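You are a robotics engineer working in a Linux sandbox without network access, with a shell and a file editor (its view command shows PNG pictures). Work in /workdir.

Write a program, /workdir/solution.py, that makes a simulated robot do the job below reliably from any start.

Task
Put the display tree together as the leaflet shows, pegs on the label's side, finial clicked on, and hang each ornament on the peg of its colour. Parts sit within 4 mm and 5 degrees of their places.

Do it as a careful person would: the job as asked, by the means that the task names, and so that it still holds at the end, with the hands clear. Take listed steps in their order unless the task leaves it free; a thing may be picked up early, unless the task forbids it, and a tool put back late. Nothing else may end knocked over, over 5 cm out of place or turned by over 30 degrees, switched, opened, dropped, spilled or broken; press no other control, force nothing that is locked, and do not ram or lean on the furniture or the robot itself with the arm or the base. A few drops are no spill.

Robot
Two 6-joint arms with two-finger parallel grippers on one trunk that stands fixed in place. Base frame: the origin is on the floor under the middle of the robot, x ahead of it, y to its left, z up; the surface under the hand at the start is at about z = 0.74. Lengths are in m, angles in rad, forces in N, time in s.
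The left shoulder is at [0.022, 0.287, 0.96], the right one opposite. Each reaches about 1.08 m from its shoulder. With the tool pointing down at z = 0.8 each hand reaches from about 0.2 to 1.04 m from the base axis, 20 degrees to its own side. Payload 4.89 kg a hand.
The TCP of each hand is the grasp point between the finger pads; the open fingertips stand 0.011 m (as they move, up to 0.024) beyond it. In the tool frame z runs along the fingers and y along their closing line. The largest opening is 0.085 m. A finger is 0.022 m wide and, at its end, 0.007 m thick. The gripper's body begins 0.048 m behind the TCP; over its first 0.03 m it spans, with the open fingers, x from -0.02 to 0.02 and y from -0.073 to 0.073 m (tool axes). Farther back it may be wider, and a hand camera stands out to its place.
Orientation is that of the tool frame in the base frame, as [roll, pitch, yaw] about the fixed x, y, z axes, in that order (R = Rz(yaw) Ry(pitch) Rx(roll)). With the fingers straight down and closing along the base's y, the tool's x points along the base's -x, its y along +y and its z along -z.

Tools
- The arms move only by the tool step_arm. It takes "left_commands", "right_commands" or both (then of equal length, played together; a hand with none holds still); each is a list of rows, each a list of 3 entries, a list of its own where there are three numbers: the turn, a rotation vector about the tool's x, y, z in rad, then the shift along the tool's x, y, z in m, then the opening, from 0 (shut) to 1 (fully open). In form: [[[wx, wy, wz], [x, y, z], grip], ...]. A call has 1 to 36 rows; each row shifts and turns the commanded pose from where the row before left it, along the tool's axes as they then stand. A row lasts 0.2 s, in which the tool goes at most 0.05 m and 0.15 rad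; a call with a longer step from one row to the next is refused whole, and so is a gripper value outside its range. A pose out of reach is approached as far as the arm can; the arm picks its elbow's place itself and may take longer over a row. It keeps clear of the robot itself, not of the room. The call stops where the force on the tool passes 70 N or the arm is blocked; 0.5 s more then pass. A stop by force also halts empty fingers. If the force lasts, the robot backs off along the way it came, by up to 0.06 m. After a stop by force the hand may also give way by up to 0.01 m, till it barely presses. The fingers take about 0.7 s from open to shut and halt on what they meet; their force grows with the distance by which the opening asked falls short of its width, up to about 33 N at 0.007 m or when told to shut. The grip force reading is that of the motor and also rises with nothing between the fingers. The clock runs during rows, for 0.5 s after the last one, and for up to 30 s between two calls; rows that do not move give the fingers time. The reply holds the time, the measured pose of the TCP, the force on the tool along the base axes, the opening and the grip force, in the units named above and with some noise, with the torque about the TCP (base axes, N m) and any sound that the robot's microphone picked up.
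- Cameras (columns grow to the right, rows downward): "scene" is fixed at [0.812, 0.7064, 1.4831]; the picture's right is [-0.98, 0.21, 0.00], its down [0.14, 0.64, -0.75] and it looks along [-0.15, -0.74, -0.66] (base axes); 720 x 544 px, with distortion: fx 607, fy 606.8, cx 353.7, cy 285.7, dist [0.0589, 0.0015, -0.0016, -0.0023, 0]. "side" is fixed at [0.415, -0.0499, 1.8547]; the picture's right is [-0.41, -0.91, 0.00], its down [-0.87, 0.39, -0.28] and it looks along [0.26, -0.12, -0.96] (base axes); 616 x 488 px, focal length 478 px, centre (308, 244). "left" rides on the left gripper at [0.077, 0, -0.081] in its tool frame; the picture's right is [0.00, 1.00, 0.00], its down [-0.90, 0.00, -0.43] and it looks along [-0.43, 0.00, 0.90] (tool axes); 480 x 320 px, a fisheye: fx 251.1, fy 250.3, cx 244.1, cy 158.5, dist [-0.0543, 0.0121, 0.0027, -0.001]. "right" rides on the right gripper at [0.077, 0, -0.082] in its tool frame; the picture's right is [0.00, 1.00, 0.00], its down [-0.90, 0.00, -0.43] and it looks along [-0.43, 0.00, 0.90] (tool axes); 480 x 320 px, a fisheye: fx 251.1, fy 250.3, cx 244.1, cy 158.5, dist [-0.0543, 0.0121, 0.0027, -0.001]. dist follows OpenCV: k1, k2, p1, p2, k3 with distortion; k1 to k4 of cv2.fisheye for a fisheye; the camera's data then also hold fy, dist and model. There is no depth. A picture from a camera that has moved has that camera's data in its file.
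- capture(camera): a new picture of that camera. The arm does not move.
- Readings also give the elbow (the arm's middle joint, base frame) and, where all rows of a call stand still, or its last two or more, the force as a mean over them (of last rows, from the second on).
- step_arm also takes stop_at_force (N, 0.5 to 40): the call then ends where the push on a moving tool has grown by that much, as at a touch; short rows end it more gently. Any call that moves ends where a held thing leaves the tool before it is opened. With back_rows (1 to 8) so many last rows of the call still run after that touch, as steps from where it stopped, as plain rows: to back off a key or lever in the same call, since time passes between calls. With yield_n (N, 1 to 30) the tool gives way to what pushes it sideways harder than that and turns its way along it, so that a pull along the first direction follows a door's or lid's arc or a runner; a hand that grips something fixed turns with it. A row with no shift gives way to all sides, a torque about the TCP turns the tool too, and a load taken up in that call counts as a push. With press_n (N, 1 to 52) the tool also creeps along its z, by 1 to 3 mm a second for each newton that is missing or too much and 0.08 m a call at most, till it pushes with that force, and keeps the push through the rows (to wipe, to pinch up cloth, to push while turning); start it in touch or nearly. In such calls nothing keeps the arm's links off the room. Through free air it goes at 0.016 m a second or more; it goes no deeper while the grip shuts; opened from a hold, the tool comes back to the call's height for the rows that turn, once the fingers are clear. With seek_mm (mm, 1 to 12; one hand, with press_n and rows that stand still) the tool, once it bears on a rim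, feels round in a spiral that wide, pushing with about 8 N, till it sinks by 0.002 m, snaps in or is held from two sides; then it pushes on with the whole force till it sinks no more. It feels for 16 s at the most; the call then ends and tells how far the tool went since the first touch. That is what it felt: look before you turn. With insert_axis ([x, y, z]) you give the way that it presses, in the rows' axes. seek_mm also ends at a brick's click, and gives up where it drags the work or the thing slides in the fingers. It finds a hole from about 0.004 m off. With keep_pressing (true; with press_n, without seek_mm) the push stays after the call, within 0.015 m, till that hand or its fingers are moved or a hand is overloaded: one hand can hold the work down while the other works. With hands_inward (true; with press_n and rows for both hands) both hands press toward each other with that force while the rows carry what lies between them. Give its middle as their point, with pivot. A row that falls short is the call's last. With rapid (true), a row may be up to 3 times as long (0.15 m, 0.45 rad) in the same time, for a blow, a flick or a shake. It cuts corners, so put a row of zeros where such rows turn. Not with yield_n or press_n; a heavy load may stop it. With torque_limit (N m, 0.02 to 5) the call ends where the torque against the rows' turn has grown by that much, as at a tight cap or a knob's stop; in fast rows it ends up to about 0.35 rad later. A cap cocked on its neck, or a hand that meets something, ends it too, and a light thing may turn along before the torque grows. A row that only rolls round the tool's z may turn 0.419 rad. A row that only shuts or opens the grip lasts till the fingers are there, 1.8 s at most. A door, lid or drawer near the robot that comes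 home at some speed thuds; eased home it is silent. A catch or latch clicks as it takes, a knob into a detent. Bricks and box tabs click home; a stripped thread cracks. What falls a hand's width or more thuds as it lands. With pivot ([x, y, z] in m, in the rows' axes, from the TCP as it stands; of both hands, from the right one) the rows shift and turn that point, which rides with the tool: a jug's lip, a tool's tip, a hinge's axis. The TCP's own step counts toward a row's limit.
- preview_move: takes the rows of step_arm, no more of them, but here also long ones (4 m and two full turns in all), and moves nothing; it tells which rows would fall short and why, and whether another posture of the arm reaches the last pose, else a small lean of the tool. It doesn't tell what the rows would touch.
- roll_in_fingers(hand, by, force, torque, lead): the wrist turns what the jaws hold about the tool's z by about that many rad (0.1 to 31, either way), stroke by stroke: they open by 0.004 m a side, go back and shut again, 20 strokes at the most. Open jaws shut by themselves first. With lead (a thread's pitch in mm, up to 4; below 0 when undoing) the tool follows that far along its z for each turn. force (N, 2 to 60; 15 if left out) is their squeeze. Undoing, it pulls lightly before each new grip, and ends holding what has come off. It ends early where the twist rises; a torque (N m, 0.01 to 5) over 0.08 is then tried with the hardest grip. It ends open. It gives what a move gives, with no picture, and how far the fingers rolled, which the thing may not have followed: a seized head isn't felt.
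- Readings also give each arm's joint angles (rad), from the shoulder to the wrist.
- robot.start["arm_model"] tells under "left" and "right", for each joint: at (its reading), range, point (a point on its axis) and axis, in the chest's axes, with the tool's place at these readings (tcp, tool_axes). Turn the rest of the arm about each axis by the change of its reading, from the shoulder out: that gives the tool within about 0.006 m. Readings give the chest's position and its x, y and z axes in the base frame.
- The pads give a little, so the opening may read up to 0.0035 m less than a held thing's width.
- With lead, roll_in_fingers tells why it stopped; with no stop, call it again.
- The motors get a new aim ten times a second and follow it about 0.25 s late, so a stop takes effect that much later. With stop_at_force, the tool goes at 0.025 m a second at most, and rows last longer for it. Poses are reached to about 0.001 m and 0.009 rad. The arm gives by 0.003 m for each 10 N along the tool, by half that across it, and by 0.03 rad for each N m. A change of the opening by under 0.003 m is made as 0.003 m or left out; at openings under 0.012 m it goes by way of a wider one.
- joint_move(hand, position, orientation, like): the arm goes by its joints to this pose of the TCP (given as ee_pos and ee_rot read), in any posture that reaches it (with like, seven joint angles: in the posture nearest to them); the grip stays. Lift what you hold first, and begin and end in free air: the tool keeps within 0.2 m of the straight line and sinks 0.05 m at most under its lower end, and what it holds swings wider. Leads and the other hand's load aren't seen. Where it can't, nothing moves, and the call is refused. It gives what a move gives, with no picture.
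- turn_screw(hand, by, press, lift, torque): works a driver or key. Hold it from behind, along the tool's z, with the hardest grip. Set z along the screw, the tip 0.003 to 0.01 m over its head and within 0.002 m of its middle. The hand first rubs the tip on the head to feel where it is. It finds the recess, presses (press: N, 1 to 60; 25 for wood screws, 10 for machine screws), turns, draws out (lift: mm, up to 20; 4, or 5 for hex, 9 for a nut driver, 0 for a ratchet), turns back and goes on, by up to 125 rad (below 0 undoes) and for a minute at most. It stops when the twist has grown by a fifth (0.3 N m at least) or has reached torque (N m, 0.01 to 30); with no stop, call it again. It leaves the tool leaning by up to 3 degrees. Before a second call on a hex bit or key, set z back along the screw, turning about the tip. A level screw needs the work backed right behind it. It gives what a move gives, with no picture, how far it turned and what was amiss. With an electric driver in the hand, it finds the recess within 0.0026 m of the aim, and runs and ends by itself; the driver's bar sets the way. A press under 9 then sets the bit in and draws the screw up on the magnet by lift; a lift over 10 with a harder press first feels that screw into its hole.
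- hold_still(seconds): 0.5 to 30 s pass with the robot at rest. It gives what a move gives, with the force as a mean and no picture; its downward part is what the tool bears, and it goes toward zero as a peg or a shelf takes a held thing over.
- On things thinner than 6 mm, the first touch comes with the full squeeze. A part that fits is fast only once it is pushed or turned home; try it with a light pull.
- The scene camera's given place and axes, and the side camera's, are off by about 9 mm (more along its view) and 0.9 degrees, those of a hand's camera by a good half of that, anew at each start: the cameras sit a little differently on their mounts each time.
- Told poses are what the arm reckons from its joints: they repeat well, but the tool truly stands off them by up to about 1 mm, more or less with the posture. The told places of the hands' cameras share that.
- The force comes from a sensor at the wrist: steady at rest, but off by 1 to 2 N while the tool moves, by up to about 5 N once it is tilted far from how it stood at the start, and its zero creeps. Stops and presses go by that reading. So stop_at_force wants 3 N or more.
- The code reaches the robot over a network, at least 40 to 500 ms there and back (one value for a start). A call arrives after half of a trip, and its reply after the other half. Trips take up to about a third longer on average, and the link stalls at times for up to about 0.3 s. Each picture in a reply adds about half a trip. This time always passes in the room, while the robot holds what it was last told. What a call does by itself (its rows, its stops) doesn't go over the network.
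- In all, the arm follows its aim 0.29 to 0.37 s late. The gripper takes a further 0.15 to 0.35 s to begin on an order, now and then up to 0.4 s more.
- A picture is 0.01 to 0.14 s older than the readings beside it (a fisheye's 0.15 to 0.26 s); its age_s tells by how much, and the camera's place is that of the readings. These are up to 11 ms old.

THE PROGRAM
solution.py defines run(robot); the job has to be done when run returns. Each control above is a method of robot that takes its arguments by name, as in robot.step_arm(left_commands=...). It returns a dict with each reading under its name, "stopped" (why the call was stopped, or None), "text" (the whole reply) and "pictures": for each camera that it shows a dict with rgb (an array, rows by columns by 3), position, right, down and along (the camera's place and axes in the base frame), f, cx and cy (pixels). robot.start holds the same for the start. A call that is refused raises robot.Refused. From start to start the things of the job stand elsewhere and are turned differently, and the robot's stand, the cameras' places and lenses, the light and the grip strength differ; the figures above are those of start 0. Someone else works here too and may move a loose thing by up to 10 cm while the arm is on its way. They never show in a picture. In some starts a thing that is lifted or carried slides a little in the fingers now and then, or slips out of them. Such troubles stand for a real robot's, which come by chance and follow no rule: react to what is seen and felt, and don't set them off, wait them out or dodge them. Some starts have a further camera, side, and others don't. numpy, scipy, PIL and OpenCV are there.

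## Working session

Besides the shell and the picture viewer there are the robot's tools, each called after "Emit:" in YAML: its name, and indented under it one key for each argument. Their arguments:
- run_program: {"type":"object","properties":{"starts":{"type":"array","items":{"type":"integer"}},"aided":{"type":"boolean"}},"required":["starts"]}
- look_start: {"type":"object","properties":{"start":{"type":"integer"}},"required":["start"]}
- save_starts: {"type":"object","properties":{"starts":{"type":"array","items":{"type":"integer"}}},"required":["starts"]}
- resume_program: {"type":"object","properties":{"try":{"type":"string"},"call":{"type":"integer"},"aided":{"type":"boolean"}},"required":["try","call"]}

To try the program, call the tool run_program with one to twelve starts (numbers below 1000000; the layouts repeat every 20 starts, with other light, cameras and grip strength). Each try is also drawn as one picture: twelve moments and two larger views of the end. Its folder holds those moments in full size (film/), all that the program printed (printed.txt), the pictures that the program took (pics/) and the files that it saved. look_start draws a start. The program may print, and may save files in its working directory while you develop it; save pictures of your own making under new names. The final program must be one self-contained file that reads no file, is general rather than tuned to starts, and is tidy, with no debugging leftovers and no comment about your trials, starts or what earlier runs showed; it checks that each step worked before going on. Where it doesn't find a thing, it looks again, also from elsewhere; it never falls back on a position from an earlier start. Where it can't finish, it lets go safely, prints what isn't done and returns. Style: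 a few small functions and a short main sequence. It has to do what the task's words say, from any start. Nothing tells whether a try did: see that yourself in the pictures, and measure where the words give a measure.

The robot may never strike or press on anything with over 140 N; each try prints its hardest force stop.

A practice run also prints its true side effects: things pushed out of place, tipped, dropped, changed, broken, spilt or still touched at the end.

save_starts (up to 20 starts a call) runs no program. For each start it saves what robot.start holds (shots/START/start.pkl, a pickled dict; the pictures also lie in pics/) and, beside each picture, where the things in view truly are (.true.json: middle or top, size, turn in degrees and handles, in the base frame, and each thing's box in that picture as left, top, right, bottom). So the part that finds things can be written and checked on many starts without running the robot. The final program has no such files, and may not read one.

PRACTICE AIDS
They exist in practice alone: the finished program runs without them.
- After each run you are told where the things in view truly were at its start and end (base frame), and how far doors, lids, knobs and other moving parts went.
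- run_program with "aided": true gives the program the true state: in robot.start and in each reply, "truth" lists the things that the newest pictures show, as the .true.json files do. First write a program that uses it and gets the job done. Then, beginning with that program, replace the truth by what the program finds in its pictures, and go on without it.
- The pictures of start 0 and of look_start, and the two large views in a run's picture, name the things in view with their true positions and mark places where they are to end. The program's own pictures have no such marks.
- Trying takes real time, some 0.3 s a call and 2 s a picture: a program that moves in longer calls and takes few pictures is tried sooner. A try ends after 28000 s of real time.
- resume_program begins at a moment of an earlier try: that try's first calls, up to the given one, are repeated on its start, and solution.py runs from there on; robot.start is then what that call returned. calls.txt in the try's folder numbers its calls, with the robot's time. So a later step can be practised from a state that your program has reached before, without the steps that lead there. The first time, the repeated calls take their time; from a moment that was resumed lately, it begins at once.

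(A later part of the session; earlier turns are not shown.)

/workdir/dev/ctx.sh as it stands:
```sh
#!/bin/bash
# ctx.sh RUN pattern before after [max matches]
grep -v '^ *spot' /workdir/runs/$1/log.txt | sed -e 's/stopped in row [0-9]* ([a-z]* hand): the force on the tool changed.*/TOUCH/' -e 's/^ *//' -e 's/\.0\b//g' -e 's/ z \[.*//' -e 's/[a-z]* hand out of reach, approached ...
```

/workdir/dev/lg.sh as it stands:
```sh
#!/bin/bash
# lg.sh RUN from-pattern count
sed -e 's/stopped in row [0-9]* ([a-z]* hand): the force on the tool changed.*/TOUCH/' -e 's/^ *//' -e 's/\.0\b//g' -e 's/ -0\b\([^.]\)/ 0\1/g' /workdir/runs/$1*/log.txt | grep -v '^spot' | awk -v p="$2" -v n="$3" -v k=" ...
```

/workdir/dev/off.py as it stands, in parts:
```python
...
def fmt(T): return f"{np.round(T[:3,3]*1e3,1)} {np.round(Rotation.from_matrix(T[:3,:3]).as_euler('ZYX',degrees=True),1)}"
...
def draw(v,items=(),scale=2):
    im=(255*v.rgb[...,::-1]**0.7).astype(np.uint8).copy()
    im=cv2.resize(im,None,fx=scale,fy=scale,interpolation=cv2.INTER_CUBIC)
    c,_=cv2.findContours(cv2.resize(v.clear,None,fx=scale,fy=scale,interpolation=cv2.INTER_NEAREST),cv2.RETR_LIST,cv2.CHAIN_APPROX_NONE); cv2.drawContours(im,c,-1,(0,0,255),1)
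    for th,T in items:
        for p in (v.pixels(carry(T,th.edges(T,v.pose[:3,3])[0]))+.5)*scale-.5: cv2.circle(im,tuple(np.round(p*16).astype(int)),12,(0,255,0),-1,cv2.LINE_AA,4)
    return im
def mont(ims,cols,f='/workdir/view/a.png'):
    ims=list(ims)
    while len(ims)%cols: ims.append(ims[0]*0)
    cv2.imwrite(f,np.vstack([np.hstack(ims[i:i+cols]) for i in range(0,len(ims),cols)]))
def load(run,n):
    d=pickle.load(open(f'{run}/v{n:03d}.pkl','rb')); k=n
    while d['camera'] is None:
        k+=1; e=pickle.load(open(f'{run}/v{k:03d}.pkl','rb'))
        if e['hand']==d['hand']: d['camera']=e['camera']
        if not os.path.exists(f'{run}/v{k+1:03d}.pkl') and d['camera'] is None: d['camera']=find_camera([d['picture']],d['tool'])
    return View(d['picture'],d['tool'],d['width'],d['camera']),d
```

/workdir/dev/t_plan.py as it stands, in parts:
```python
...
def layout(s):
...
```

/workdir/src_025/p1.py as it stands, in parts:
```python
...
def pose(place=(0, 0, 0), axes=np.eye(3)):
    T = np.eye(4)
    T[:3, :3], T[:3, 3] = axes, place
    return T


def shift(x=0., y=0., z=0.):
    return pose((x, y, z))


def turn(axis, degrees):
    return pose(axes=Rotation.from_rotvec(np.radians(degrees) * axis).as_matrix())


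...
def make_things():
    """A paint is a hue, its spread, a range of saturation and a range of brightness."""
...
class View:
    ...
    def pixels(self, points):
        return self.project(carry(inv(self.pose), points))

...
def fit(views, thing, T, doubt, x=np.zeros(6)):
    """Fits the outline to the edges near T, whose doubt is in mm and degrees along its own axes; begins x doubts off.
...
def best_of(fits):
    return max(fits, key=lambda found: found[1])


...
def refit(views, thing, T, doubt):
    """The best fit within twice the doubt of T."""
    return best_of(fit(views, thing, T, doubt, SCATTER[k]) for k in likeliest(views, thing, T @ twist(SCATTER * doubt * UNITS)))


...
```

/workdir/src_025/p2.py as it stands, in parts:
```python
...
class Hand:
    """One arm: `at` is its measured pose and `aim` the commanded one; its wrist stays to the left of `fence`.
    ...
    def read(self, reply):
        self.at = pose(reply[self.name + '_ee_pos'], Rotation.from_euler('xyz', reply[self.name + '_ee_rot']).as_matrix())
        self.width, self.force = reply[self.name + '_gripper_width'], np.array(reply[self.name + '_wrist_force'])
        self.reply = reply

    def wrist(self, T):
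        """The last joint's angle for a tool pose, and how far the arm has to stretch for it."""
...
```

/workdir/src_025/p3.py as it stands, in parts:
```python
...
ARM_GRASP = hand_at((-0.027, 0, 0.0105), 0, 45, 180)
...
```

```bash
cd /workdir && ls runs | wc -l; for f in $(grep -l "left the tool" runs/*/log.txt); do echo "--- $f"; grep -v '^ *spot' $f | awk '/^==/{s=$0} /left the tool/{print s; print p; print substr($0,1,200)} {p=substr($0,1,160)}'; done; for f in runs/025*; do echo $f; cat $f/printed.txt | sort | uniq -c; done
```

```text
72
--- runs/009_start1/log.txt

shut [615.9 253.2 785.6] [-90.3 -44.9 179.9] off [ 0.71  0.5  -1.69] [-0.19 -0.17 -0.28] F [0.  2.1 7.3] T [0.21, -0.03, -0.12] w 0.0 q [-0.25  0.59  0.    1.99
lift [616.2 252.2 855.6] [-90.2 -44.8 179.9] off [-126.07    1.03  126.09] [-0.1  -0.29 -0.36] F [-0.1  0.9  1.7] T [0.15, -0.09, -0.11] w 0.0 q [-0.25  0.44  0.    1.97  2.17  0.82  1.22] ['stopped i
--- runs/017_start21/log.txt
== hang red
  793 r [567.8 -27.0 766.6|-3.2 -23.0 -178.9] off  F [-3.3, -2.1, 14.9] w 47.6 roll -149 stops so far: 1, the hardest at 80 N
  794 r [568.3 -26.6 799.7|-2.8 -23.0 -180.0] off (-2.3 -0.3 6.5|-0.9 -0.0 -0.4) F [-0.1, -1.0, 0.0] w 30.9 roll -149 stops so far: 1, the hardest at 80 N stopped in row 3 (right hand): the held thing
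--- runs/023_start25/log.txt
== hang green
  353 r [866.3 -444.0 766.5|-166.9 -12.2 -179.5] off  F [-1.4, -2.0, 7.9] w 48.3 roll -22
  354 r [865.3 -443.6 801.9|-166.7 -12.5 179.9] off (-0.1 -0.3 2.7|-0.2 0.3 -0.1) F [-0.6, -0.1, -0.3] w 25.9 roll -23 stopped in row 3 (right hand): the held thing left the tool; the commanded pose i
--- runs/023_start30/log.txt
== hang purple
  785 r [561.6 -545.9 770.6|-106.8 -12.3 -177.5] off  F [-3.1, -2.6, 9.8] w 48.7 roll -97
  786 r [561.9 -545.6 806.9|-106.5 -12.2 -178.1] off (-1.2 -0.0 3.5|-0.5 -0.1 -0.3) F [-1.2, -1.6, 0.7] w 37.7 roll -98 stopped in row 4 (right hand): the held thing left the tool; the commanded pose 
--- runs/023_start33/log.txt
== hang pink
  735 r [791.9 -496.1 806.6|21.6 23.9 -179.9] off (0.5 0.4 2.3|0.0 -0.0 -0.1) F [0.5, 1.2, -1.0] w 48.0 roll 149
  737 r [718.4 -278.8 837.6|37.8 22.8 -173.7] off (-81.3 -129.9 -71.6|12.3 -85.7 74.7) F [0.2, 1.3, -0.9] w 25.6 roll 148 stopped in row 9 (right hand): the held thing left the tool; the commanded pos
== hang purple
  829 r [664.1 -520.4 772.1|-106.7 -12.5 -177.9] off  F [-1.6, 0.6, 6.2] w 47.6 roll -91
  830 r [663.1 -520.2 808.5|-106.5 -12.6 -178.5] off (-0.7 1.1 3.5|-0.6 0.1 -0.2) F [-0.1, 0.7, -0.8] w 16.0 roll -91 stopped in row 3 (right hand): the held thing left the tool; the commanded pose is
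--- runs/024_start25/log.txt
== look_over long arm
 1080 r [860.7 -442.0 806.7|62.0 12.3 179.0] off (-0.0 -0.0 -0.5|-0.3 0.1 -0.1) F [-0.4, 1.6, -1.1] w 47.9 roll 111
 1084 r [828.5 -427.6 1020.0|120.6 3.1 -171.4] off (65.3 -28.3 -254.9|-19.3 -9.7 -158.1) F [-0.5, 0.7, 0.2] w 0.0 roll 52 heard: thud stopped in row 17 (right hand): the held thing left the tool; the 
--- runs/024_start42/log.txt
== hang pink
  708 r [657.6 -434.6 807.1|-96.7 -25.7 -179.7] off (-0.5 -0.0 1.2|-0.0 -0.0 -0.0) F [0.4, 0.8, -0.2] w 48.0 roll -87
  711 r [641.4 -378.7 1018.4|-122.3 -21.7 -179.6] off (100.5 -76.6 -211.5|15.0 -2.2 -34.7) F [0.4, 0.5, 0.3] w 0.0 roll -57 heard: thud stopped in row 14 (right hand): the held thing left the tool; th
--- runs/024_start56/log.txt
== mount_arm short arm
  531 l [709.2 253.1 771.3|-90.2 -44.8 -179.9] off  F [-1.7, 0.0, 0.3] w 28.1 roll 73
  532 l [709.0 253.0 811.4|-90.2 -44.8 -179.9] off (-0.5 -1.1 -0.7|-0.1 0.1 0.2) F [-2.7, -0.4, 0.7] w 0.0 roll 73 stopped in row 4 (left hand): the held thing left the tool; the commanded pose is now
--- runs/025_start67/log.txt
== clear_finial finial
   94 l [685.1 65.8 790.5|-90.1 -45.1 -179.7] off  F [0.4, -0.2, 3.4] w 21.5 roll 96
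   95 l [659.4 30.5 807.2|-89.9 -44.8 -179.9] off (-41.0 -60.3 -76.3|0.2 -0.2 -0.1) F [-1.1, -0.5, -1.4] w 0.0 roll 101 stopped in row 3 (left hand): the held thing left the tool; the commanded pose i
--- runs/025_start68/log.txt
== mount_arm long arm
  136 l [599.8 166.2 771.6|-89.7 -45.1 179.7] off  F [-1.0, -0.1, 1.8] w 28.0 roll 82
  138 l [600.3 166.1 811.9|-89.7 -45.1 179.7] off (0.0 -0.1 -1.0|0.0 -0.1 -0.3) F [-0.4, -0.2, 1.0] w 0.0 roll 82 stopped in row 4 (left hand): the held thing left the tool; the commanded pose is now 
runs/025_start25
      1 DROP finial [784.6 -59.1 798.6|-0.2 -0.1 -0.0]
      1 DROP green [805.2 -404.9 795.4|18.9 12.6 33.9]
      1 DROP mast [812.8 180.5 935.1|-86.8 -2.0 4.8]
      1 Not on the tree: finial
      3 Trying again: dropped
      2 Trying again: the fingers missed the green
      6 Trying again: the finial is no longer there
runs/025_start61
      1 DROP blue [707.7 -214.1 823.3|-74.9 -1.8 -9.6]
      1 DROP finial [700.4 93.9 973.5|-0.0 -0.0 -0.0]
      1 DROP long arm [646.1 256.3 990.4|56.1 50.2 -54.3]
      1 Not on the tree: finial
      3 Trying again: dropped
      5 Trying again: the finial is out of reach
      4 Trying again: the long arm is no longer there
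      1 Trying again: the short arm is no longer there
runs/025_start62
      1 DROP mast [798.3 -20.4 991.7|-66.3 -80.2 72.1]
      1 Not on the tree: mast, long arm, short arm, green, yellow, orange, red, pink, purple, blue, finial
      1 Trying again: dropped
      5 Trying again: the mast is no longer there
runs/025_start63
      1 DROP finial [733.9 103.4 798.2|-0.1 0.1 0.2]
      1 DROP long arm [698.2 256.4 991.0|51.9 48.5 -54.6]
      1 DROP red [780.7 -219.1 824.4|88.6 -13.0 0.3]
      1 DROP short arm [611.2 248.2 985.5|134.2 79.3 -2.7]
      1 Not on the tree: short arm, pink, purple, blue, finial
      4 Trying again: dropped
      5 Trying again: the short arm is out of reach
runs/025_start64
      1 DROP finial [781.6 16.7 798.4|0.0 -0.0 0.2]
      1 DROP long arm [755.8 201.6 995.2|35.1 29.1 -46.5]
      1 DROP mast [820.2 123.9 946.0|-88.1 -16.8 0.3]
      1 Not on the tree: long arm, short arm, green, yellow, orange, red, pink, purple, blue, finial
      3 Trying again: dropped
      2 Trying again: the long arm is no longer there
      3 Trying again: the long arm is out of reach
runs/025_start67
      1 DROP finial [685.0 53.4 776.5|-0.0 0.0 -0.0]
      1 DROP mast [737.0 134.5 943.5|-80.5 -11.7 22.4]
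      1 DROP orange [655.5 -262.4 825.5|-35.8 -1.2 -2.7]
      1 The tree is done.
      3 Trying again: dropped
      1 Trying again: the finial is no longer there
runs/025_start68
      1 DROP purple [721.8 -364.4 823.5|11.2 2.2 5.9]
      1 DROP short arm [546.4 168.7 999.6|27.1 12.0 -29.8]
      1 The tree is done.
      2 Trying again: dropped
      1 Trying again: the left hand did not get through
      3 Trying again: the right hand did not get through
runs/025_start71
      1 DROP mast [780.0 63.4 973.5|-71.6 -45.7 52.0]
      1 Not on the tree: mast, long arm, short arm, green, yellow, orange, red, pink, purple, blue, finial
      1 Trying again: dropped
      5 Trying again: the mast is out of reach
```

```bash
cd /workdir && cat dev/show.py dev/off.py dev/t_plan.py; ls dev shots | head -80
```

```text
exec(open('/workdir/dev/off.py').read())
run=glob.glob('/workdir/runs/'+sys.argv[1]+'*')[0]; cols,scale=int(sys.argv[2]),float(sys.argv[3]); th=make_things()
F=pickle.load(open(run+'/fits.pkl','rb')); ims=[]
for a in sys.argv[4:]:
    a,*crop=a.split(':'); bare=a.endswith('b'); n=int(a.rstrip('b')); v,d=load(run,n)
    items=[] if bare else list({f[1]:(th[f[1]],f[3]) for f in F if f[0]==n and f[1] in th}.values())
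    im=draw(v,items,scale)
    if crop: x,y,w,h=[int(int(c)*scale) for c in crop[0].split(',')]; im=im[y:y+h,x:x+w].copy()
    cv2.putText(im,str(n),(4,14),0,.5,(0,255,255)); ims.append(im)
mont(ims,cols)
import sys,pickle,time,glob,os
exec(open('/workdir/src/p1.py').read())
def view(f,camera):
    r=pickle.load(open(f,'rb')); return View(list(r['pictures'].values())[0],r['tool'],r['width'],camera)
def fmt(T): return f"{np.round(T[:3,3]*1e3,1)} {np.round(Rotation.from_matrix(T[:3,:3]).as_euler('ZYX',degrees=True),1)}"
def true_pose(T,name):
    key={'foot':'tree foot','mast':'stepped mast','long arm':'long peg arm','short arm':'short peg arm','finial':'gold finial'}.get(name,name if 'tray' in name or name=='leaflet' else name+' ornament')
    t=T[key]; P=shift(*t['centre'])@turn(Z,t['yaw'])
    if name=='foot': return P@shift(z=.015)
    if name=='leaflet': return P@shift(0,-.096,-.133)
    if name=='mast': return P@shift(-.0065)
    if 'arm' in name: return P@shift(0,.0155,.008)
    if name=='finial': return P@shift(z=.0017)
    if 'tray' in name: return P@shift(z=.0045)
    return P@turn(Z,90)@shift(-.0095,0,.0045)
def draw(v,items=(),scale=2):
    im=(255*v.rgb[...,::-1]**0.7).astype(np.uint8).copy()
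    im=cv2.resize(im,None,fx=scale,fy=scale,interpolation=cv2.INTER_CUBIC)
    c,_=cv2.findContours(cv2.resize(v.clear,None,fx=scale,fy=scale,interpolation=cv2.INTER_NEAREST),cv2.RETR_LIST,cv2.CHAIN_APPROX_NONE); cv2.drawContours(im,c,-1,(0,0,255),1)
    for th,T in items:
        for p in (v.pixels(carry(T,th.edges(T,v.pose[:3,3])[0]))+.5)*scale-.5: cv2.circle(im,tuple(np.round(p*16).astype(int)),12,(0,255,0),-1,cv2.LINE_AA,4)
    return im
def mont(ims,cols,f='/workdir/view/a.png'):
    ims=list(ims)
    while len(ims)%cols: ims.append(ims[0]*0)
    cv2.imwrite(f,np.vstack([np.hstack(ims[i:i+cols]) for i in range(0,len(ims),cols)]))
def load(run,n):
    d=pickle.load(open(f'{run}/v{n:03d}.pkl','rb')); k=n
    while d['camera'] is None:
        k+=1; e=pickle.load(open(f'{run}/v{k:03d}.pkl','rb'))
        if e['hand']==d['hand']: d['camera']=e['camera']
        if not os.path.exists(f'{run}/v{k+1:03d}.pkl') and d['camera'] is None: d['camera']=find_camera([d['picture']],d['tool'])
    return View(d['picture'],d['tool'],d['width'],d['camera']),d
exec(open('/workdir/dev/off.py').read()); exec(open('/workdir/src/p2.py').read()); exec(open('/workdir/src/p3.py').read())
import json
from multiprocessing import Pool
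def layout(s):
    T={}
    for f in glob.glob(f'/workdir/shots/{s}/pics/*.true.json'):
        d=json.load(open(f)); d=d if isinstance(d,list) else d.get('things',d)
        for t in d: T[t['name']]=t
    T['leaflet']=pickle.load(open(f'/workdir/runs/011_start{20+s}/truth.pkl','rb')).get('leaflet') if s<10 else None
    if T['leaflet'] is None: T['leaflet']=dict(centre=[max(T['tree foot']['centre'][0]+.25,1.02),-.1,.873],yaw=-90)
    th=make_things()
    for k,t in th.items():
        try: t.pose=true_pose(T,k)
        except KeyError: print(s,'no',k)
    return th
class Rb: start={n+k:v for n in('left','right') for k,v in (('_ee_pos',[.5,0,1]),('_ee_rot',[3.14,0,3.14]),('_gripper_width',.085),('_wrist_force',[0,0,0]))}
def job(s):
    th=layout(s); L,R=Hand(Rb,'left'),Hand(Rb,'right'); R.fence=th['ornament tray'].pose[1,3]-.07; out=[]
    f=th['finial']; tray=th['stick tray'].pose
    if not np.all(np.abs(carry(inv(tray),f.pose[:3,3])[:2])<(.165,.12)):
        G=best_grasp(L,th,f,FINIAL_GRASPS); out.append('fin %.0f'%(room(obstacles(th,f),f.pose@G,.038).min()*1e3)); f.pose=tray@shift(.13,.08,.013)
    im=np.full((600,500,3),255,np.uint8); px=lambda p:(int((p[0]-.45)*700),int((.32-p[1])*700))
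    t0=time.time()
    for i in range(6):
        route=foot_route(th); F=th['foot']
        if all(near(F.pose,T,.025,15) for T in route) and abs(heading(F.pose))<9: break
        sock,part=mast_side(L,route); pts=obstacles(th,F,th['mast']); low=pts[pts[:,2]<.78]
        gap=min(norm(np.maximum(np.abs(carry(inv(T),low)[:,:2])-[.085,.06],0),axis=1).min() for T in wobbled(part))
        out.append('%d/%d gap %.0f hand %.0f'%(len(part),len(route),gap*1e3,min(room(pts,T@sock@MAST_GRASP,.02).min() for T in part)*1e3))
        for T in part: cv2.polylines(im,[np.array([px(p) for p in carry(T,np.array([[-85,-60,0],[85,-60,0],[85,60,0],[-85,60,0]])*MM)])],True,(200,160,100+50*i))
        F.pose=part[-1]
    for p in obstacles(th,th['foot']):
        if p[2]<.78: cv2.circle(im,px(p),1,(0,0,0))
    cv2.putText(im,str(s),(5,30),0,1,(0,0,255),2)
    F=th['foot'].pose; out.append('S %.3f %.3f %.0f (%.1fs)'%(F[0,3],F[1,3],heading(F),time.time()-t0))
    th['mast'].pose=F@UPRIGHT
    for a in PEGS:
        arm=th[a]; arm.pose=F@shift(z=ARM_TOPS[a]+.083)
        for T in (arm.pose@ARM_GRASP,at_height(arm.pose,1.0)@ARM_GRASP):
            if not L.reaches(T): out.append(a+' UNREACH')
        for c,x in PEGS[a].items():
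            o=th[c]
            try: G=best_grasp(R,th,o,ornament_grasps())
            except Missed: out.append(c+' NONE'); continue
            if not hangable(inv(G)):
                out.append('%s REGRASP(a%.0f r%.0f)'%(c,heading(G),min(room(obstacles(th,o),shift(z=z)@o.pose@G,girth(o,G)+.01).min() for z in (0,.05,.12))*1e3))
                R.held,R.hold=o,inv(G); globals()['lay_down']=lambda h,t,T: setattr(o,'pose',T)
                lay_aside(R,th,carry(th['ornament tray'].pose,slab((-120,-65,5),(120,65,5))*MM),[turn(Z,d) for d in (180,120,-120)])
                out.append('laid h%.0f free %.0f hand %.0f'%(heading(o.pose),norm((obstacles(th,o)-o.pose[:3,3])[:,:2],axis=1).min()*1e3,room(obstacles(th,o),o.pose@G,.064).min()*1e3))
                G=best_grasp(R,th,o,ornament_grasps()); assert hangable(inv(G))
            hold=inv(G); pitch=np.clip(22+np.degrees(np.arcsin(hold[2,0])),5,40); r=min(room(obstacles(th,o),shift(z=z)@o.pose@G,girth(o,G)+.01).min() for z in (0,.05,.12))
            H=[on_peg(arm.pose@peg(x),d,pitch)@G for d in (.015,.06)]; rh=min(room(obstacles(th,o),T,.064).min() for T in H)
            lean=np.degrees(np.arcsin(-hold[2,0])); a_=wrap(heading(G)); 
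            if r<.003 or rh<.008 or abs(a_)>35 or abs(lean-12)>14 or not all(map(R.reaches,H)): out.append('%s(r%.0f h%.0f a%.0f l%.0f%s)'%(c,r*1e3,rh*1e3,a_,lean,'' if all(map(R.reaches,H)) else ' UNREACH'))
            o.pose=H[0]@hold
    return s,out,cv2.resize(im,None,fx=.5,fy=.5,interpolation=cv2.INTER_AREA)
if __name__=='__main__':
    R=Pool(2).map(job,range(20))
    for s,o,_ in R: print(s,'; '.join(o))
    mont([r[2] for r in R],5)
dev:
base.py
cal0.py
cal1.pkl
cam.py
cams.pkl
ctx.sh
drops.py
drops_cfg.py
ed.py
exp.py
exp_arm.py
exp_follow.py
exp_orn.py
exp_short.py
geo.py
geo2.pkl
geo2.py
hooks.py
kin.py
lg.sh
mont.py
mounts.pkl
off.py
overview.py
show.py
st.py
t_cal.py
t_edge.py
t_face.py
t_fin.py
t_fing.py
t_foot2.py
t_footv.py
t_hue.py
t_pad.py
t_plan.py
t_refit.py
t_rehang.py
t_ring.py
t_ring2.py
t_ring3.py
t_ring4.py
t_spot.py
t_thread.py
tab.py
vis.py
win.py

shots:
0
1
10
11
12
13
14
15
16
17
18
19
2
3
4
5
6
7
8
9
```

```bash
cd /workdir && dev/lg.sh 025_start25 "== click_finial" 9; dev/ctx.sh 025_start62 "DROP mast" 0 14; dev/ctx.sh 025_start64 "DROP long" 0 14;  dev/ctx.sh 025_start61 "DROP long" 0 14
```

```text
== click_finial finial
1027 l [799.2 32.5 1049.6|179.9 -0.2 179.9] off (0.5 0.3 0.4|-0.1 0.2 0.1) F [0.3, 0.1, -0.1] w 85.1 roll 18
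fit v107 finial [797.1 35 759|0 0 0] moved (-0.1 0.3 0|-0 0 0) q 0.45 TRUE [0.796, 0.037, 0.759] yaw 164 tilt 87 z [0.74, 0.778]
1034 l [796.1 46 830.6|-89.8 -45.2 179.8] off (0.4 1 0|-0.1 0.2 -0.2) F [1.8, -0.1, -3.3] w 38.5 roll 98
fit v108 finial [795.8 33 759|-0 0 0] moved (-1.3 -2 0|-0 0 0) q 0.31 TRUE [0.796, 0.037, 0.759] yaw 164 tilt 87 z [0.74, 0.778]
!! the finial is no longer there
1036 l [796 46 830.7|-89.8 -45.2 179.8] off  F [1.8, -0.2, -3.3] w 38.5 roll 98
1038 l [796 46 830.7|-89.8 -45.2 179.8] off  F [1.7, -0.4, -3.5] w 45.5 roll 98
1040 l [795.9 68.1 881.6|-89.8 -45.2 179.8] off (-0.4 1.2 -0.5|-0.1 0.2 -0.2) F [1.7, -0.2, -4.1] w 45.5 roll 95
!! DROP mast [798.3 -20.4 991.7|-66.3 -80.2 72.1]
118 l [777.2 -15.4 949.7|177.2 41.3 167.6] off  F [-1.9, 1.1, 0.2] w 28.8 roll 23 heard: thud
120 l [777.2 -15.1 950|177.1 41.3 167.5] off  F [-2, 1.6, 0.3] w 15.5 roll 23
126 l [694.6 302.3 788|91.6 -45.6 -179.9] off (1.2 -0 -0.1|-0.1 0.7 0.1) F [-1.4, -0.5, 0] w 15.5 roll -69
128 l [694.5 302.4 776.7|91.8 -45.7 -180] off (9.5 -0.1 -8.3|-0 0.7 -0) F [-0.7, -1.2, -0.5] w 15.5 roll -69 TOUCH
131 l [694.5 302.5 776.9|91.6 -45.1 -179.8] off  F [-0.9, -1, -1.7] w 36.4 roll -69
133 l [695.3 259.8 819.2|91.6 -45.1 -179.8] off (0.6 -0.6 -0.2|0.1 -0.6 0.1) F [-0.8, -0.9, -1.7] w 36.4 roll -65
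135 l [695.4 259.9 819.2|91.6 -45.1 -179.8] off  F [-0.9, -0.8, -1.8] w 45.7 roll -65
137 l [696.6 239.4 870.4|91.6 -45.1 -179.8] off (1.5 0.1 0.4|0.1 -0.6 0.1) F [-0.9, -1.3, -2.5] w 45.7 roll -63
144 l [768.7 -39.6 1053.5|179.9 4.8 -179.2] off (-0.1 3.1 -3.5|0.8 0.2 0.1) F [-0.3, -0.1, 0.1] w 85.3 roll 24
145 l [768.8 -43 1050.2|179.8 5 179.7] off (0.1 -0.3 -0.2|-0.3 -0 0.2) F [-0.5, -0.1, 0.1] w 85.3 roll 25
fit v16 foot [805 -41.9 769.1|10.5 0.1 0] moved (1.2 0.6 -0.9|0 0.1 0.5) q 0.85 TRUE [0.804, -0.042, 0.755] yaw 10 tilt 0
151 l [779 91.4 944|100.7 14.9 180] off (-0.1 0 -0.2|-0.1 0.1 -0.2) F [0.2, 0.4, -0.1] w 85.3 roll -68
fit v17 foot [803.6 -43.1 769.9|-169.5 -0 -0.1] moved (1.6 0.9 -0.1|-0.1 -0 -0) q 0.76 TRUE [0.804, -0.042, 0.755] yaw 10 tilt 0
label ratio 0.82 [803.6 -43.1 769.9|-169.5 -0 -0.1] TRUE [0.804, -0.042, 0.755] yaw 10 tilt 0

!! DROP long arm [755.8 201.6 995.2|35.1 29.1 -46.5]
305 l [735 195.4 1014|66 -4.6 140.5] off  F [1, 0.7, -0.4] w 36.4 roll -108 heard: thud
307 l [735 195.4 1014|66 -4.6 140.5] off  F [1, 0.5, -0.2] w 0 roll -108
309 l [735.1 195.4 1014|66 -4.6 140.5] off  F [1, 0.4, -0.3] w 44.8 roll -108
311 l [717.3 200.7 1067.5|65.9 -4.7 140.7] off (-0.1 -0.5 0.4|-0.1 -0.3 -0.1) F [1.3, 0.9, -0.5] w 44.8 roll -109
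318 l [758.6 -86.5 1011.8|179.6 20 -179.9] off (1.5 0 0.1|0.2 0 0.4) F [0.2, 0.6, 0.1] w 84.8 roll 28
324 l [767 -72.5 1011.4|89.8 19.9 -180] off (0.6 -1.3 0.9|0.1 0.1 0.2) F [1, -1.5, -0.5] w 84.8 roll -68
fit v35 foot [771 -83.9 770.1|-3.7 -0 0] moved (-0.1 -0.2 0.1|0 0 -0) q 0.44 TRUE [0.77, -0.083, 0.755] yaw -4 tilt 0
fit v35 mast [769.1 -81.9 853.1|114.6 -88.4 -118.1] moved (-0 -0.2 -0.2|0.2 0.7 -0) q 0.29 TRUE [0.77, -0.083, 0.86] yaw 176 tilt 0
fit v35 mast [769.6 -83.2 853.1|54 -89.3 -57.3] moved (0 -1.4 1.4|0.4 0.4 -0.9) q 0.45 TRUE [0.77, -0.083, 0.86] yaw 176 tilt 0
fit v35 mast [771.7 -83.2 853|18.3 -88.4 -22.2] moved (-0.1 -1.3 1.4|-0.2 0 -0.8) q 0.31 TRUE [0.77, -0.083, 0.86] yaw 176 tilt 0
fit v35 mast [769 -83.5 853.1|-177.6 -89.3 174.1] moved (0 0.3 -0.2|0.1 0.8 -0) q 0.36 TRUE [0.77, -0.083, 0.86] yaw 176 tilt 0
fit v35 mast [769.5 -83.5 853.3|-19.6 -89.7 16.2] moved (0.2 0.4 1.5|0.2 0.3 -0) q 0.46 TRUE [0.77, -0.083, 0.86] yaw 176 tilt 0
fit v35 mast [771.7 -83.2 853.1|10.6 -88.4 -14.1] moved (-0 0.9 1.4|0.1 0 0.4) q 0.35 TRUE [0.77, -0.083, 0.86] yaw 176 tilt 0
fit v35 mast [769 -84.1 853|-113.1 -88.2 109.4] moved (-0.1 1.9 -0.2|-0 0.9 -0.1) q 0.23 TRUE [0.77, -0.083, 0.86] yaw 176 tilt 0

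!! DROP long arm [646.1 256.3 990.4|56.1 50.2 -54.3]
221 l [631.5 251.3 1015.6|92.8 16.2 147.2] off  F [-1.3, 0.8, -1.6] w 36.4 roll -80 heard: thud, thud
223 l [631.5 250.4 1015.8|92.8 16.2 147.2] off  F [-1.4, 0.6, -1.7] w 0 roll -80
226 l [631.6 250.4 1015.8|92.8 16.2 147.2] off  F [-1.1, 0.8, -1.8] w 45.2 roll -80
227 l [614.7 256.8 1070.3|92.8 16.2 147.2] off (-0.6 -0.4 -1.4|-0.1 0.2 0) F [0, 1.1, -2.7] w 45.2 roll -81
233 l [689 -31.4 1015.8|-180 20.2 -180] off (0.1 -0.2 -0.9|0 -0.2 -0) F [-0.7, -0.3, -0.7] w 85.3 roll 27
239 l [711.5 -12.7 1015.1|90.1 19.7 179.7] off (0.1 -0.7 -0.1|-0.4 0.3 -0.1) F [-0.2, -0.1, -1] w 85.3 roll -71
fit v24 foot [710.1 -33.4 769.6|4.5 0 0.1] moved (0.2 -0.2 -0.2|0.1 0 0.1) q 0.80 TRUE [0.709, -0.032, 0.755] yaw 4 tilt 0
fit v24 mast [709.6 -32.1 852.6|131.2 -87.9 -126.7] moved (-0 -0.6 -1.7|-0 0.2 0.3) q 0.26 TRUE [0.709, -0.032, 0.86] yaw -176 tilt 0
fit v24 mast [710.2 -31.9 852.4|95.9 -88.4 -91.5] moved (-0.2 -0.5 -0.2|-0.1 -0.1 0.2) q 0.36 TRUE [0.709, -0.032, 0.86] yaw -176 tilt 0
fit v24 mast [711 -32.7 852.6|32.2 -88.2 -27.6] moved (-0 -1.4 1.3|0.1 0.1 -0.5) q 0.25 TRUE [0.709, -0.032, 0.86] yaw -176 tilt 0
fit v24 mast [709.7 -33.6 852.8|-179.6 -88.9 -176.7] moved (0.1 0.1 -1.8|-0.8 0.4 0.2) q 0.45 TRUE [0.709, -0.032, 0.86] yaw -176 tilt 0
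fit v24 mast [709.8 -33.5 852.8|-126.3 -89.9 130.2] moved (0.2 0.1 0.3|-0.6 -0.1 0) q 0.58 TRUE [0.709, -0.032, 0.86] yaw -176 tilt 0
fit v24 mast [711 -33.6 852.8|-0.2 -88.4 4.6] moved (0.2 -0 1.3|-0.1 0.1 -0) q 0.41 TRUE [0.709, -0.032, 0.86] yaw -176 tilt 0
fit v24 mast [709.7 -35.9 852.5|-124.8 -88 129.4] moved (-0 -0.1 -1.6|0.1 0.2 0.1) q 0.29 TRUE [0.709, -0.032, 0.86] yaw -176 tilt 0
```

```bash
cd /workdir && grep -n "fit v.*mast" runs/025_start62/log.txt | sed -n 5,9p | cut -c1-200; grep -n "fit v.*long arm" runs/025_start64/log.txt | sed -n 5,9p | cut -c1-200;  grep -n "fit v.*long arm" runs/025_start61/log.txt | sed -n 5,10p | cut -c1-200
cat > dev/t_a.py <<'E'
exec(open('/workdir/dev/off.py').read())
ims=[]
for a in sys.argv[2:]:
    r,n,*c=a.split(':'); v,d=load(glob.glob('/workdir/runs/'+r+'*')[0],int(n)); im=draw(v,[],3 if c else 1)
    if c: x,y=[int(k)*3 for k in c[0].split(',')]; im=im[y:y+320,x:x+480].copy()
    cv2.putText(im,a,(4,14),0,.5,(0,255,255)); ims.append(im)
mont(ims,int(sys.argv[1]))
E
```

```text
126:      fit v18 mast [697.4 385.7 755.2|-89.7 0.0 0.0] moved (-1.7 -1.0 0.2|0.0 0.0 0.3) q 0.40 TRUE [0.693, 0.368, 0.777] yaw -90.0 tilt 105 z [0.739, 0.815]
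128:      fit v19 mast [693.0 387.6 755.3|-88.5 0.1 0.1] moved (-1.9 -4.4 0.1|0.1 0.1 1.2) q 0.30 TRUE [0.693, 0.368, 0.777] yaw -90.0 tilt 105 z [0.739, 0.815]
141:      fit v22 mast [697.1 381.9 754.6|-90.4 0.0 -0.0] moved (-1.2 -0.2 -0.4|-0.0 0.0 -0.4) q 0.52 TRUE [0.693, 0.368, 0.777] yaw -90.0 tilt 105 z [0.739, 0.815]
143:      fit v23 mast [692.7 389.0 754.9|-88.6 0.3 0.0] moved (-7.1 -4.5 0.4|0.0 0.2 1.8) q 0.25 TRUE [0.693, 0.368, 0.777] yaw -90.0 tilt 105 z [0.739, 0.815]
156:      fit v26 mast [696.9 382.1 754.4|-90.3 0.0 0.0] moved (-0.2 -0.3 -0.6|0.0 0.0 -0.3) q 0.49 TRUE [0.693, 0.368, 0.777] yaw -90.0 tilt 105 z [0.739, 0.815]
224:      fit v37 long arm [664.6 123.7 760.7|-89.3 -0.0 0.0] moved (-1.2 -0.4 -0.3|0.0 -0.0 0.7) q 0.39 TRUE [0.687, 0.14, 0.768] yaw 19.0 tilt 174 z [0.745, 0.791]
245:      fit v41 long arm [664.2 123.5 760.6|-89.3 -0.0 0.0] moved (-1.0 -0.8 -0.4|0.0 -0.0 0.7) q 0.37 TRUE [0.687, 0.14, 0.768] yaw 19.0 tilt 174 z [0.745, 0.791]
279:      fit v50 long arm [664.7 123.9 761.2|-89.3 0.1 0.0] moved (1.1 -0.3 0.2|0.0 0.1 0.7) q 0.39 TRUE [0.687, 0.14, 0.768] yaw 19.0 tilt 174 z [0.745, 0.791]
283:      fit v51 long arm [662.7 124.2 761.1|-89.2 0.2 0.0] moved (-0.3 -2.0 -0.1|0.0 0.1 0.0) q 0.37 TRUE [0.687, 0.14, 0.768] yaw 19.0 tilt 174 z [0.745, 0.791]
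304:      fit v55 long arm [665.0 123.8 760.3|-89.3 -0.0 0.0] moved (-1.3 -0.0 -0.7|0.0 -0.0 0.7) q 0.39 TRUE [0.687, 0.14, 0.768] yaw 19.0 tilt 174 z [0.745, 0.791]
176:      fit v29 long arm [610.3 145.0 761.9|-102.6 -0.1 0.1] moved (0.4 -2.2 0.9|0.1 -0.1 -0.6) q 0.63 TRUE [0.595, 0.149, 0.756] yaw 77.0 tilt 179 z [0.745, 0.766]
180:      fit v30 long arm [610.3 144.5 762.3|-103.0 -0.2 0.1] moved (0.5 0.2 0.4|-0.0 -0.2 -0.4) q 0.55 TRUE [0.595, 0.149, 0.756] yaw 77.0 tilt 179 z [0.745, 0.766]
182:      fit v31 long arm [610.4 144.7 762.4|-103.1 -0.4 -0.0] moved (-0.2 0.0 0.1|-0.1 -0.1 -0.0) q 0.56 TRUE [0.595, 0.149, 0.756] yaw 77.0 tilt 179 z [0.745, 0.766]
187:      fit v32 long arm [708.1 -34.2 1004.5|4.6 -0.3 0.1] moved (-0.1 -0.0 0.0|-0.0 -0.3 0.0) q 0.43 TRUE [0.71, -0.048, 0.997] yaw -175.0 tilt 179 z [0.987, 1.007]
188:      fit v32 long arm [708.9 -34.2 1001.6|4.6 -1.7 0.1] moved (0.7 -0.0 -2.9|-0.0 -1.7 0.0) q 0.49 TRUE [0.71, -0.048, 0.997] yaw -175.0 tilt 179 z [0.987, 1.007]
201:      fit v33 long arm [708.3 -33.8 867.4|4.3 -0.5 0.2] moved (-1.5 -0.1 -1.4|0.1 -0.5 -0.2) q 0.46 TRUE [0.71, -0.047, 0.861] yaw -176.0 tilt 180 z [0.853, 0.869]
```

```bash
cd /workdir && python3 dev/t_a.py 3 025_start25:107:160,100 025_start25:108:160,70 025_start62:18 025_start62:19 025_start64:37 025_start61:30
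```

```text
(no output)
```

View /workdir/view/a.png

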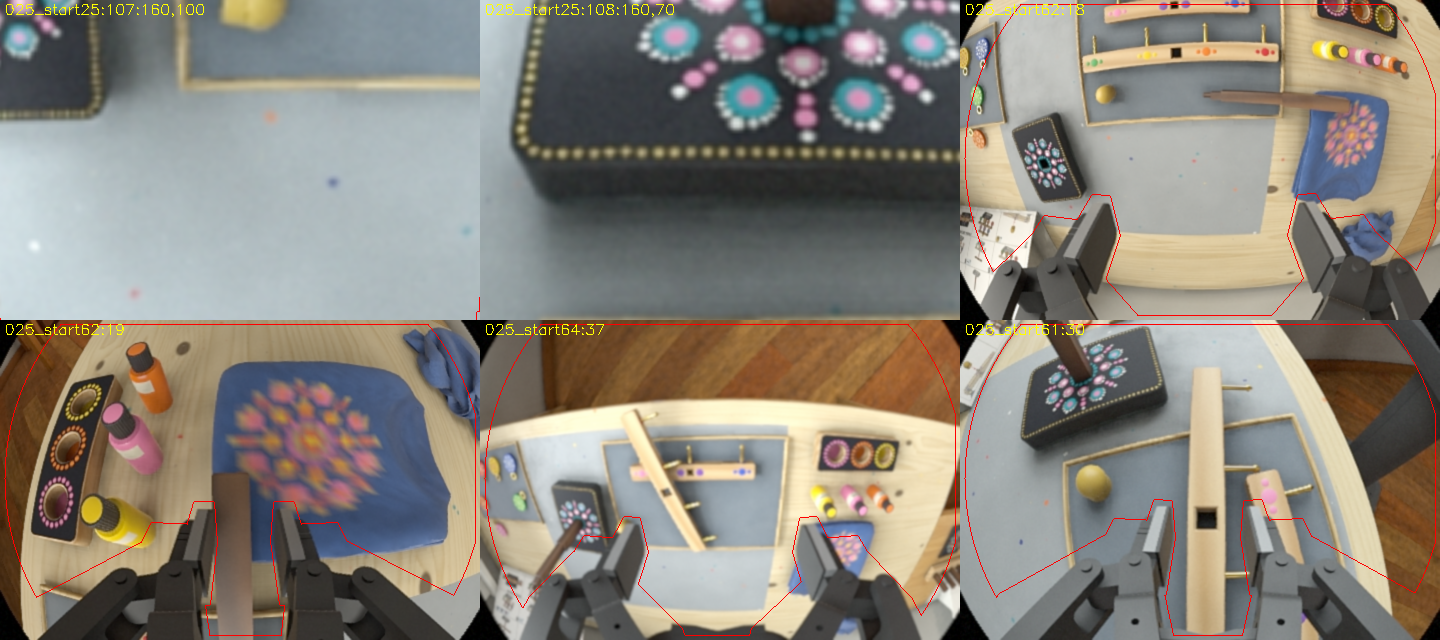

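```bash
cd /workdir && cat > dev/t_q.py <<'E'
import pickle,glob,numpy as np,collections,sys
Q=collections.defaultdict(list)
for r in sorted(sum([glob.glob('/workdir/runs/'+a+'*') for a in sys.argv[1:]],[])):
    try: F=pickle.load(open(r+'/fits.pkl','rb'))
    except: continue
    for n,name,T,P,q,d in F:
        d=tuple(np.round(d,2))
        if d in ((4,4,1.5,1,1,3),(4,4,4,3,3,5)): Q[name,0].append(q)
        if d in ((2,2,.75,.5,.5,1.5),(2,2,2,1.5,1.5,2.5)): Q[name,1].append(q)
for k in sorted(Q): print(k,len(Q[k]),np.round(np.sort(Q[k])[:7],2),np.round(np.percentile(Q[k],[25,50,90]),2))
E
python3 dev/t_q.py 022 023 024
cat > dev/t_b.py <<'E'
exec(open('/workdir/dev/t_plan.py').read().split('def job')[0])
L=Hand(Rb,'left')
for x,y,z in ((.62,.14,.85),(.67,.14,.85),(.72,.14,.85),(.67,.25,.85),(.72,.25,.85),(.67,.14,1.0)):
    print(x,y,z,' '.join('%d:%.0f/%.2f'%(b,*L.wrist(shift(x,y,z)@turn(Z,b)@ARM_GRASP)) for b in range(-45,-391,-45)))
print([np.round(layout(s)['stick tray'].pose[:2,3],2).tolist() for s in range(20)])
E
python3 dev/t_b.py
```

```text
('blue', 0) 27 [0.74 0.74 0.76 0.77 0.79 0.8  0.8 ] [0.8  0.82 0.85]
('blue', 1) 27 [0.65 0.69 0.69 0.7  0.71 0.71 0.71] [0.72 0.74 0.78]
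('finial', 0) 50 [0.84 0.87 0.92 0.93 0.93 0.95 0.97] [0.98 0.99 0.99]
('finial', 1) 50 [0.01 0.01 0.77 0.79 0.8  0.81 0.81] [0.85 0.91 1.  ]
('green', 0) 42 [0.7  0.72 0.74 0.75 0.75 0.78 0.78] [0.8  0.82 0.89]
('green', 1) 42 [0.01 0.03 0.05 0.1  0.67 0.67 0.68] [0.7  0.72 0.77]
('long arm', 0) 28 [0.22 0.86 0.86 0.88 0.89 0.91 0.92] [0.92 0.95 0.97]
('long arm', 1) 27 [0.85 0.87 0.88 0.88 0.9  0.91 0.92] [0.92 0.94 0.97]
('mast', 0) 27 [0.6  0.66 0.66 0.66 0.67 0.67 0.68] [0.68 0.69 0.72]
('mast', 1) 27 [0.58 0.61 0.61 0.62 0.62 0.63 0.64] [0.64 0.66 0.79]
('orange', 0) 30 [0.05 0.66 0.72 0.72 0.74 0.75 0.75] [0.76 0.78 0.84]
('orange', 1) 29 [0.65 0.67 0.67 0.68 0.69 0.69 0.7 ] [0.7  0.73 0.77]
('pink', 0) 33 [0.68 0.69 0.7  0.74 0.76 0.76 0.77] [0.78 0.82 0.89]
('pink', 1) 33 [0.64 0.66 0.68 0.69 0.69 0.7  0.7 ] [0.71 0.76 0.82]
('purple', 0) 32 [0.71 0.72 0.73 0.74 0.74 0.75 0.75] [0.76 0.79 0.88]
('purple', 1) 32 [0.67 0.67 0.7  0.7  0.71 0.71 0.72] [0.72 0.74 0.79]
('red', 0) 28 [0.01 0.76 0.8  0.8  0.81 0.81 0.81] [0.81 0.82 0.86]
('red', 1) 27 [0.68 0.7  0.7  0.7  0.71 0.71 0.71] [0.71 0.74 0.78]
('short arm', 0) 28 [0.86 0.88 0.89 0.89 0.92 0.93 0.93] [0.94 0.96 0.99]
('short arm', 1) 28 [0.87 0.89 0.9  0.9  0.91 0.92 0.92] [0.93 0.95 0.97]
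('yellow', 0) 27 [0.67 0.68 0.68 0.69 0.7  0.7  0.71] [0.72 0.77 0.85]
('yellow', 1) 27 [0.65 0.66 0.67 0.67 0.67 0.68 0.68] [0.68 0.73 0.79]
0.62 0.14 0.85 -45:145/0.34 -90:82/0.46 -135:36/0.63 -180:8/0.74 -225:-17/0.74 -270:-51/0.65 -315:-108/0.48 -360:-165/0.36
0.67 0.14 0.85 -45:145/0.39 -90:83/0.51 -135:36/0.68 -180:7/0.79 -225:-18/0.79 -270:-53/0.68 -315:-111/0.52 -360:-167/0.41
0.72 0.14 0.85 -45:145/0.44 -90:84/0.56 -135:36/0.73 -180:7/0.83 -225:-19/0.83 -270:-55/0.72 -315:-114/0.56 -360:-168/0.45
0.67 0.25 0.85 -45:132/0.36 -90:69/0.51 -135:28/0.67 -180:2/0.76 -225:-24/0.74 -270:-62/0.61 -315:-124/0.46 -360:-177/0.35
0.72 0.25 0.85 -45:133/0.42 -90:70/0.56 -135:28/0.72 -180:2/0.81 -225:-24/0.78 -270:-64/0.66 -315:-126/0.50 -360:-177/0.40
0.67 0.14 1.0 -45:145/0.42 -90:83/0.55 -135:36/0.73 -180:7/0.83 -225:-18/0.83 -270:-53/0.72 -315:-111/0.55 -360:-167/0.43
[[0.64, 0.18], [0.62, 0.22], [0.62, 0.22], [0.67, 0.22], [0.72, 0.17], [0.73, 0.16], [0.77, 0.18], [0.62, 0.18], [0.59, 0.14], [0.6, 0.12], [0.64, 0.12], [0.65, 0.21], [0.58, 0.21], [0.71, 0.17], [0.62, 0.22], [0.67, 0.22], [0.77, 0.22], [0.62, 0.22], [0.7, 0.17], [0.72, 0.18]]
```

```bash
cd /workdir && cat > dev/t_up.py <<'E'
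exec(open('/workdir/dev/off.py').read()); exec(open('/workdir/src/p2.py').read())
th=make_things()
def upset(views, thing):
    if thing.name == 'finial':
        return best_of(fit(views, thing, pose(thing.pose[:3,3]) @ turn(Z, a) @ turn(Y, 87), (4,4,4,1,1,8)) for a in range(0, 360, 15))
    T=thing.pose
    T,q=refit(views, thing, shift(z=0.012) @ T, (6, 6, 9, 4, 6, 2))
    return refit(views, thing, T, (3,3,3,3,2,1))
ims=[]
for run,name,a,b in (('025_start25','finial',107,108),('025_start62','mast',18,19),('025_start62','mast',22,23)):
    run='/workdir/runs/'+run; F=pickle.load(open(run+'/fits.pkl','rb')); t=th[name]
    t.pose=[f[3] for f in F if f[0]==a and f[1]==name][0]; V=[load(run,n)[0] for n in (a,b)]
    t0=time.time(); T,q=upset(V,t); print(name,fmt(T),q,time.time()-t0,load(run,b)[1]['truth'].get('gold finial' if name=='finial' else 'stepped mast'))
    print('  close', refit(V[1:],t,T,(2,2,2,1,1,2))[1], np.round(T[:3,2],2))
    for v in V:
        im=draw(v,[(t,T)],3 if name=='finial' else 1)
        if name=='finial': x,y=(v.pixels(T[:3,3])*3).astype(int); im=cv2.getRectSubPix(im,(480,320),(float(x),float(y)))
        ims.append(im)
mont(ims,2)
E
python3 dev/t_up.py
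```

```text
finial [796.7  38.5 760.6] [84.3 86.9  9.2] 0.7624626438756029 0.22034907341003418 {'name': 'gold finial', 'centre': [0.796, 0.037, 0.759], 'size': [0.029, 0.029, 0.031], 'yaw': 164.0, 'tilt': 87, 'foot_top_z': [0.74, 0.778]}
  close 0.8666059964740999 [0.26 0.97 0.05]
mast [692.4 374.4 779. ] [-88.2  14.1   0.2] 0.7550310173029753 0.8552639484405518 {'name': 'stepped mast', 'centre': [0.693, 0.368, 0.777], 'size': [0.02, 0.02, 0.223], 'yaw': -90.0, 'tilt': 105, 'foot_top_z': [0.739, 0.815]}
  close 0.7881347396712349 [ 0.   -0.24  0.97]
mast [692.5 374.4 779.3] [-88.2  14.4   1.3] 0.6594257199356169 0.8832805156707764 {'name': 'stepped mast', 'centre': [0.693, 0.368, 0.777], 'size': [0.02, 0.02, 0.223], 'yaw': -90.0, 'tilt': 105, 'foot_top_z': [0.739, 0.815]}
  close 0.7626475343047413 [-0.02 -0.25  0.97]
```

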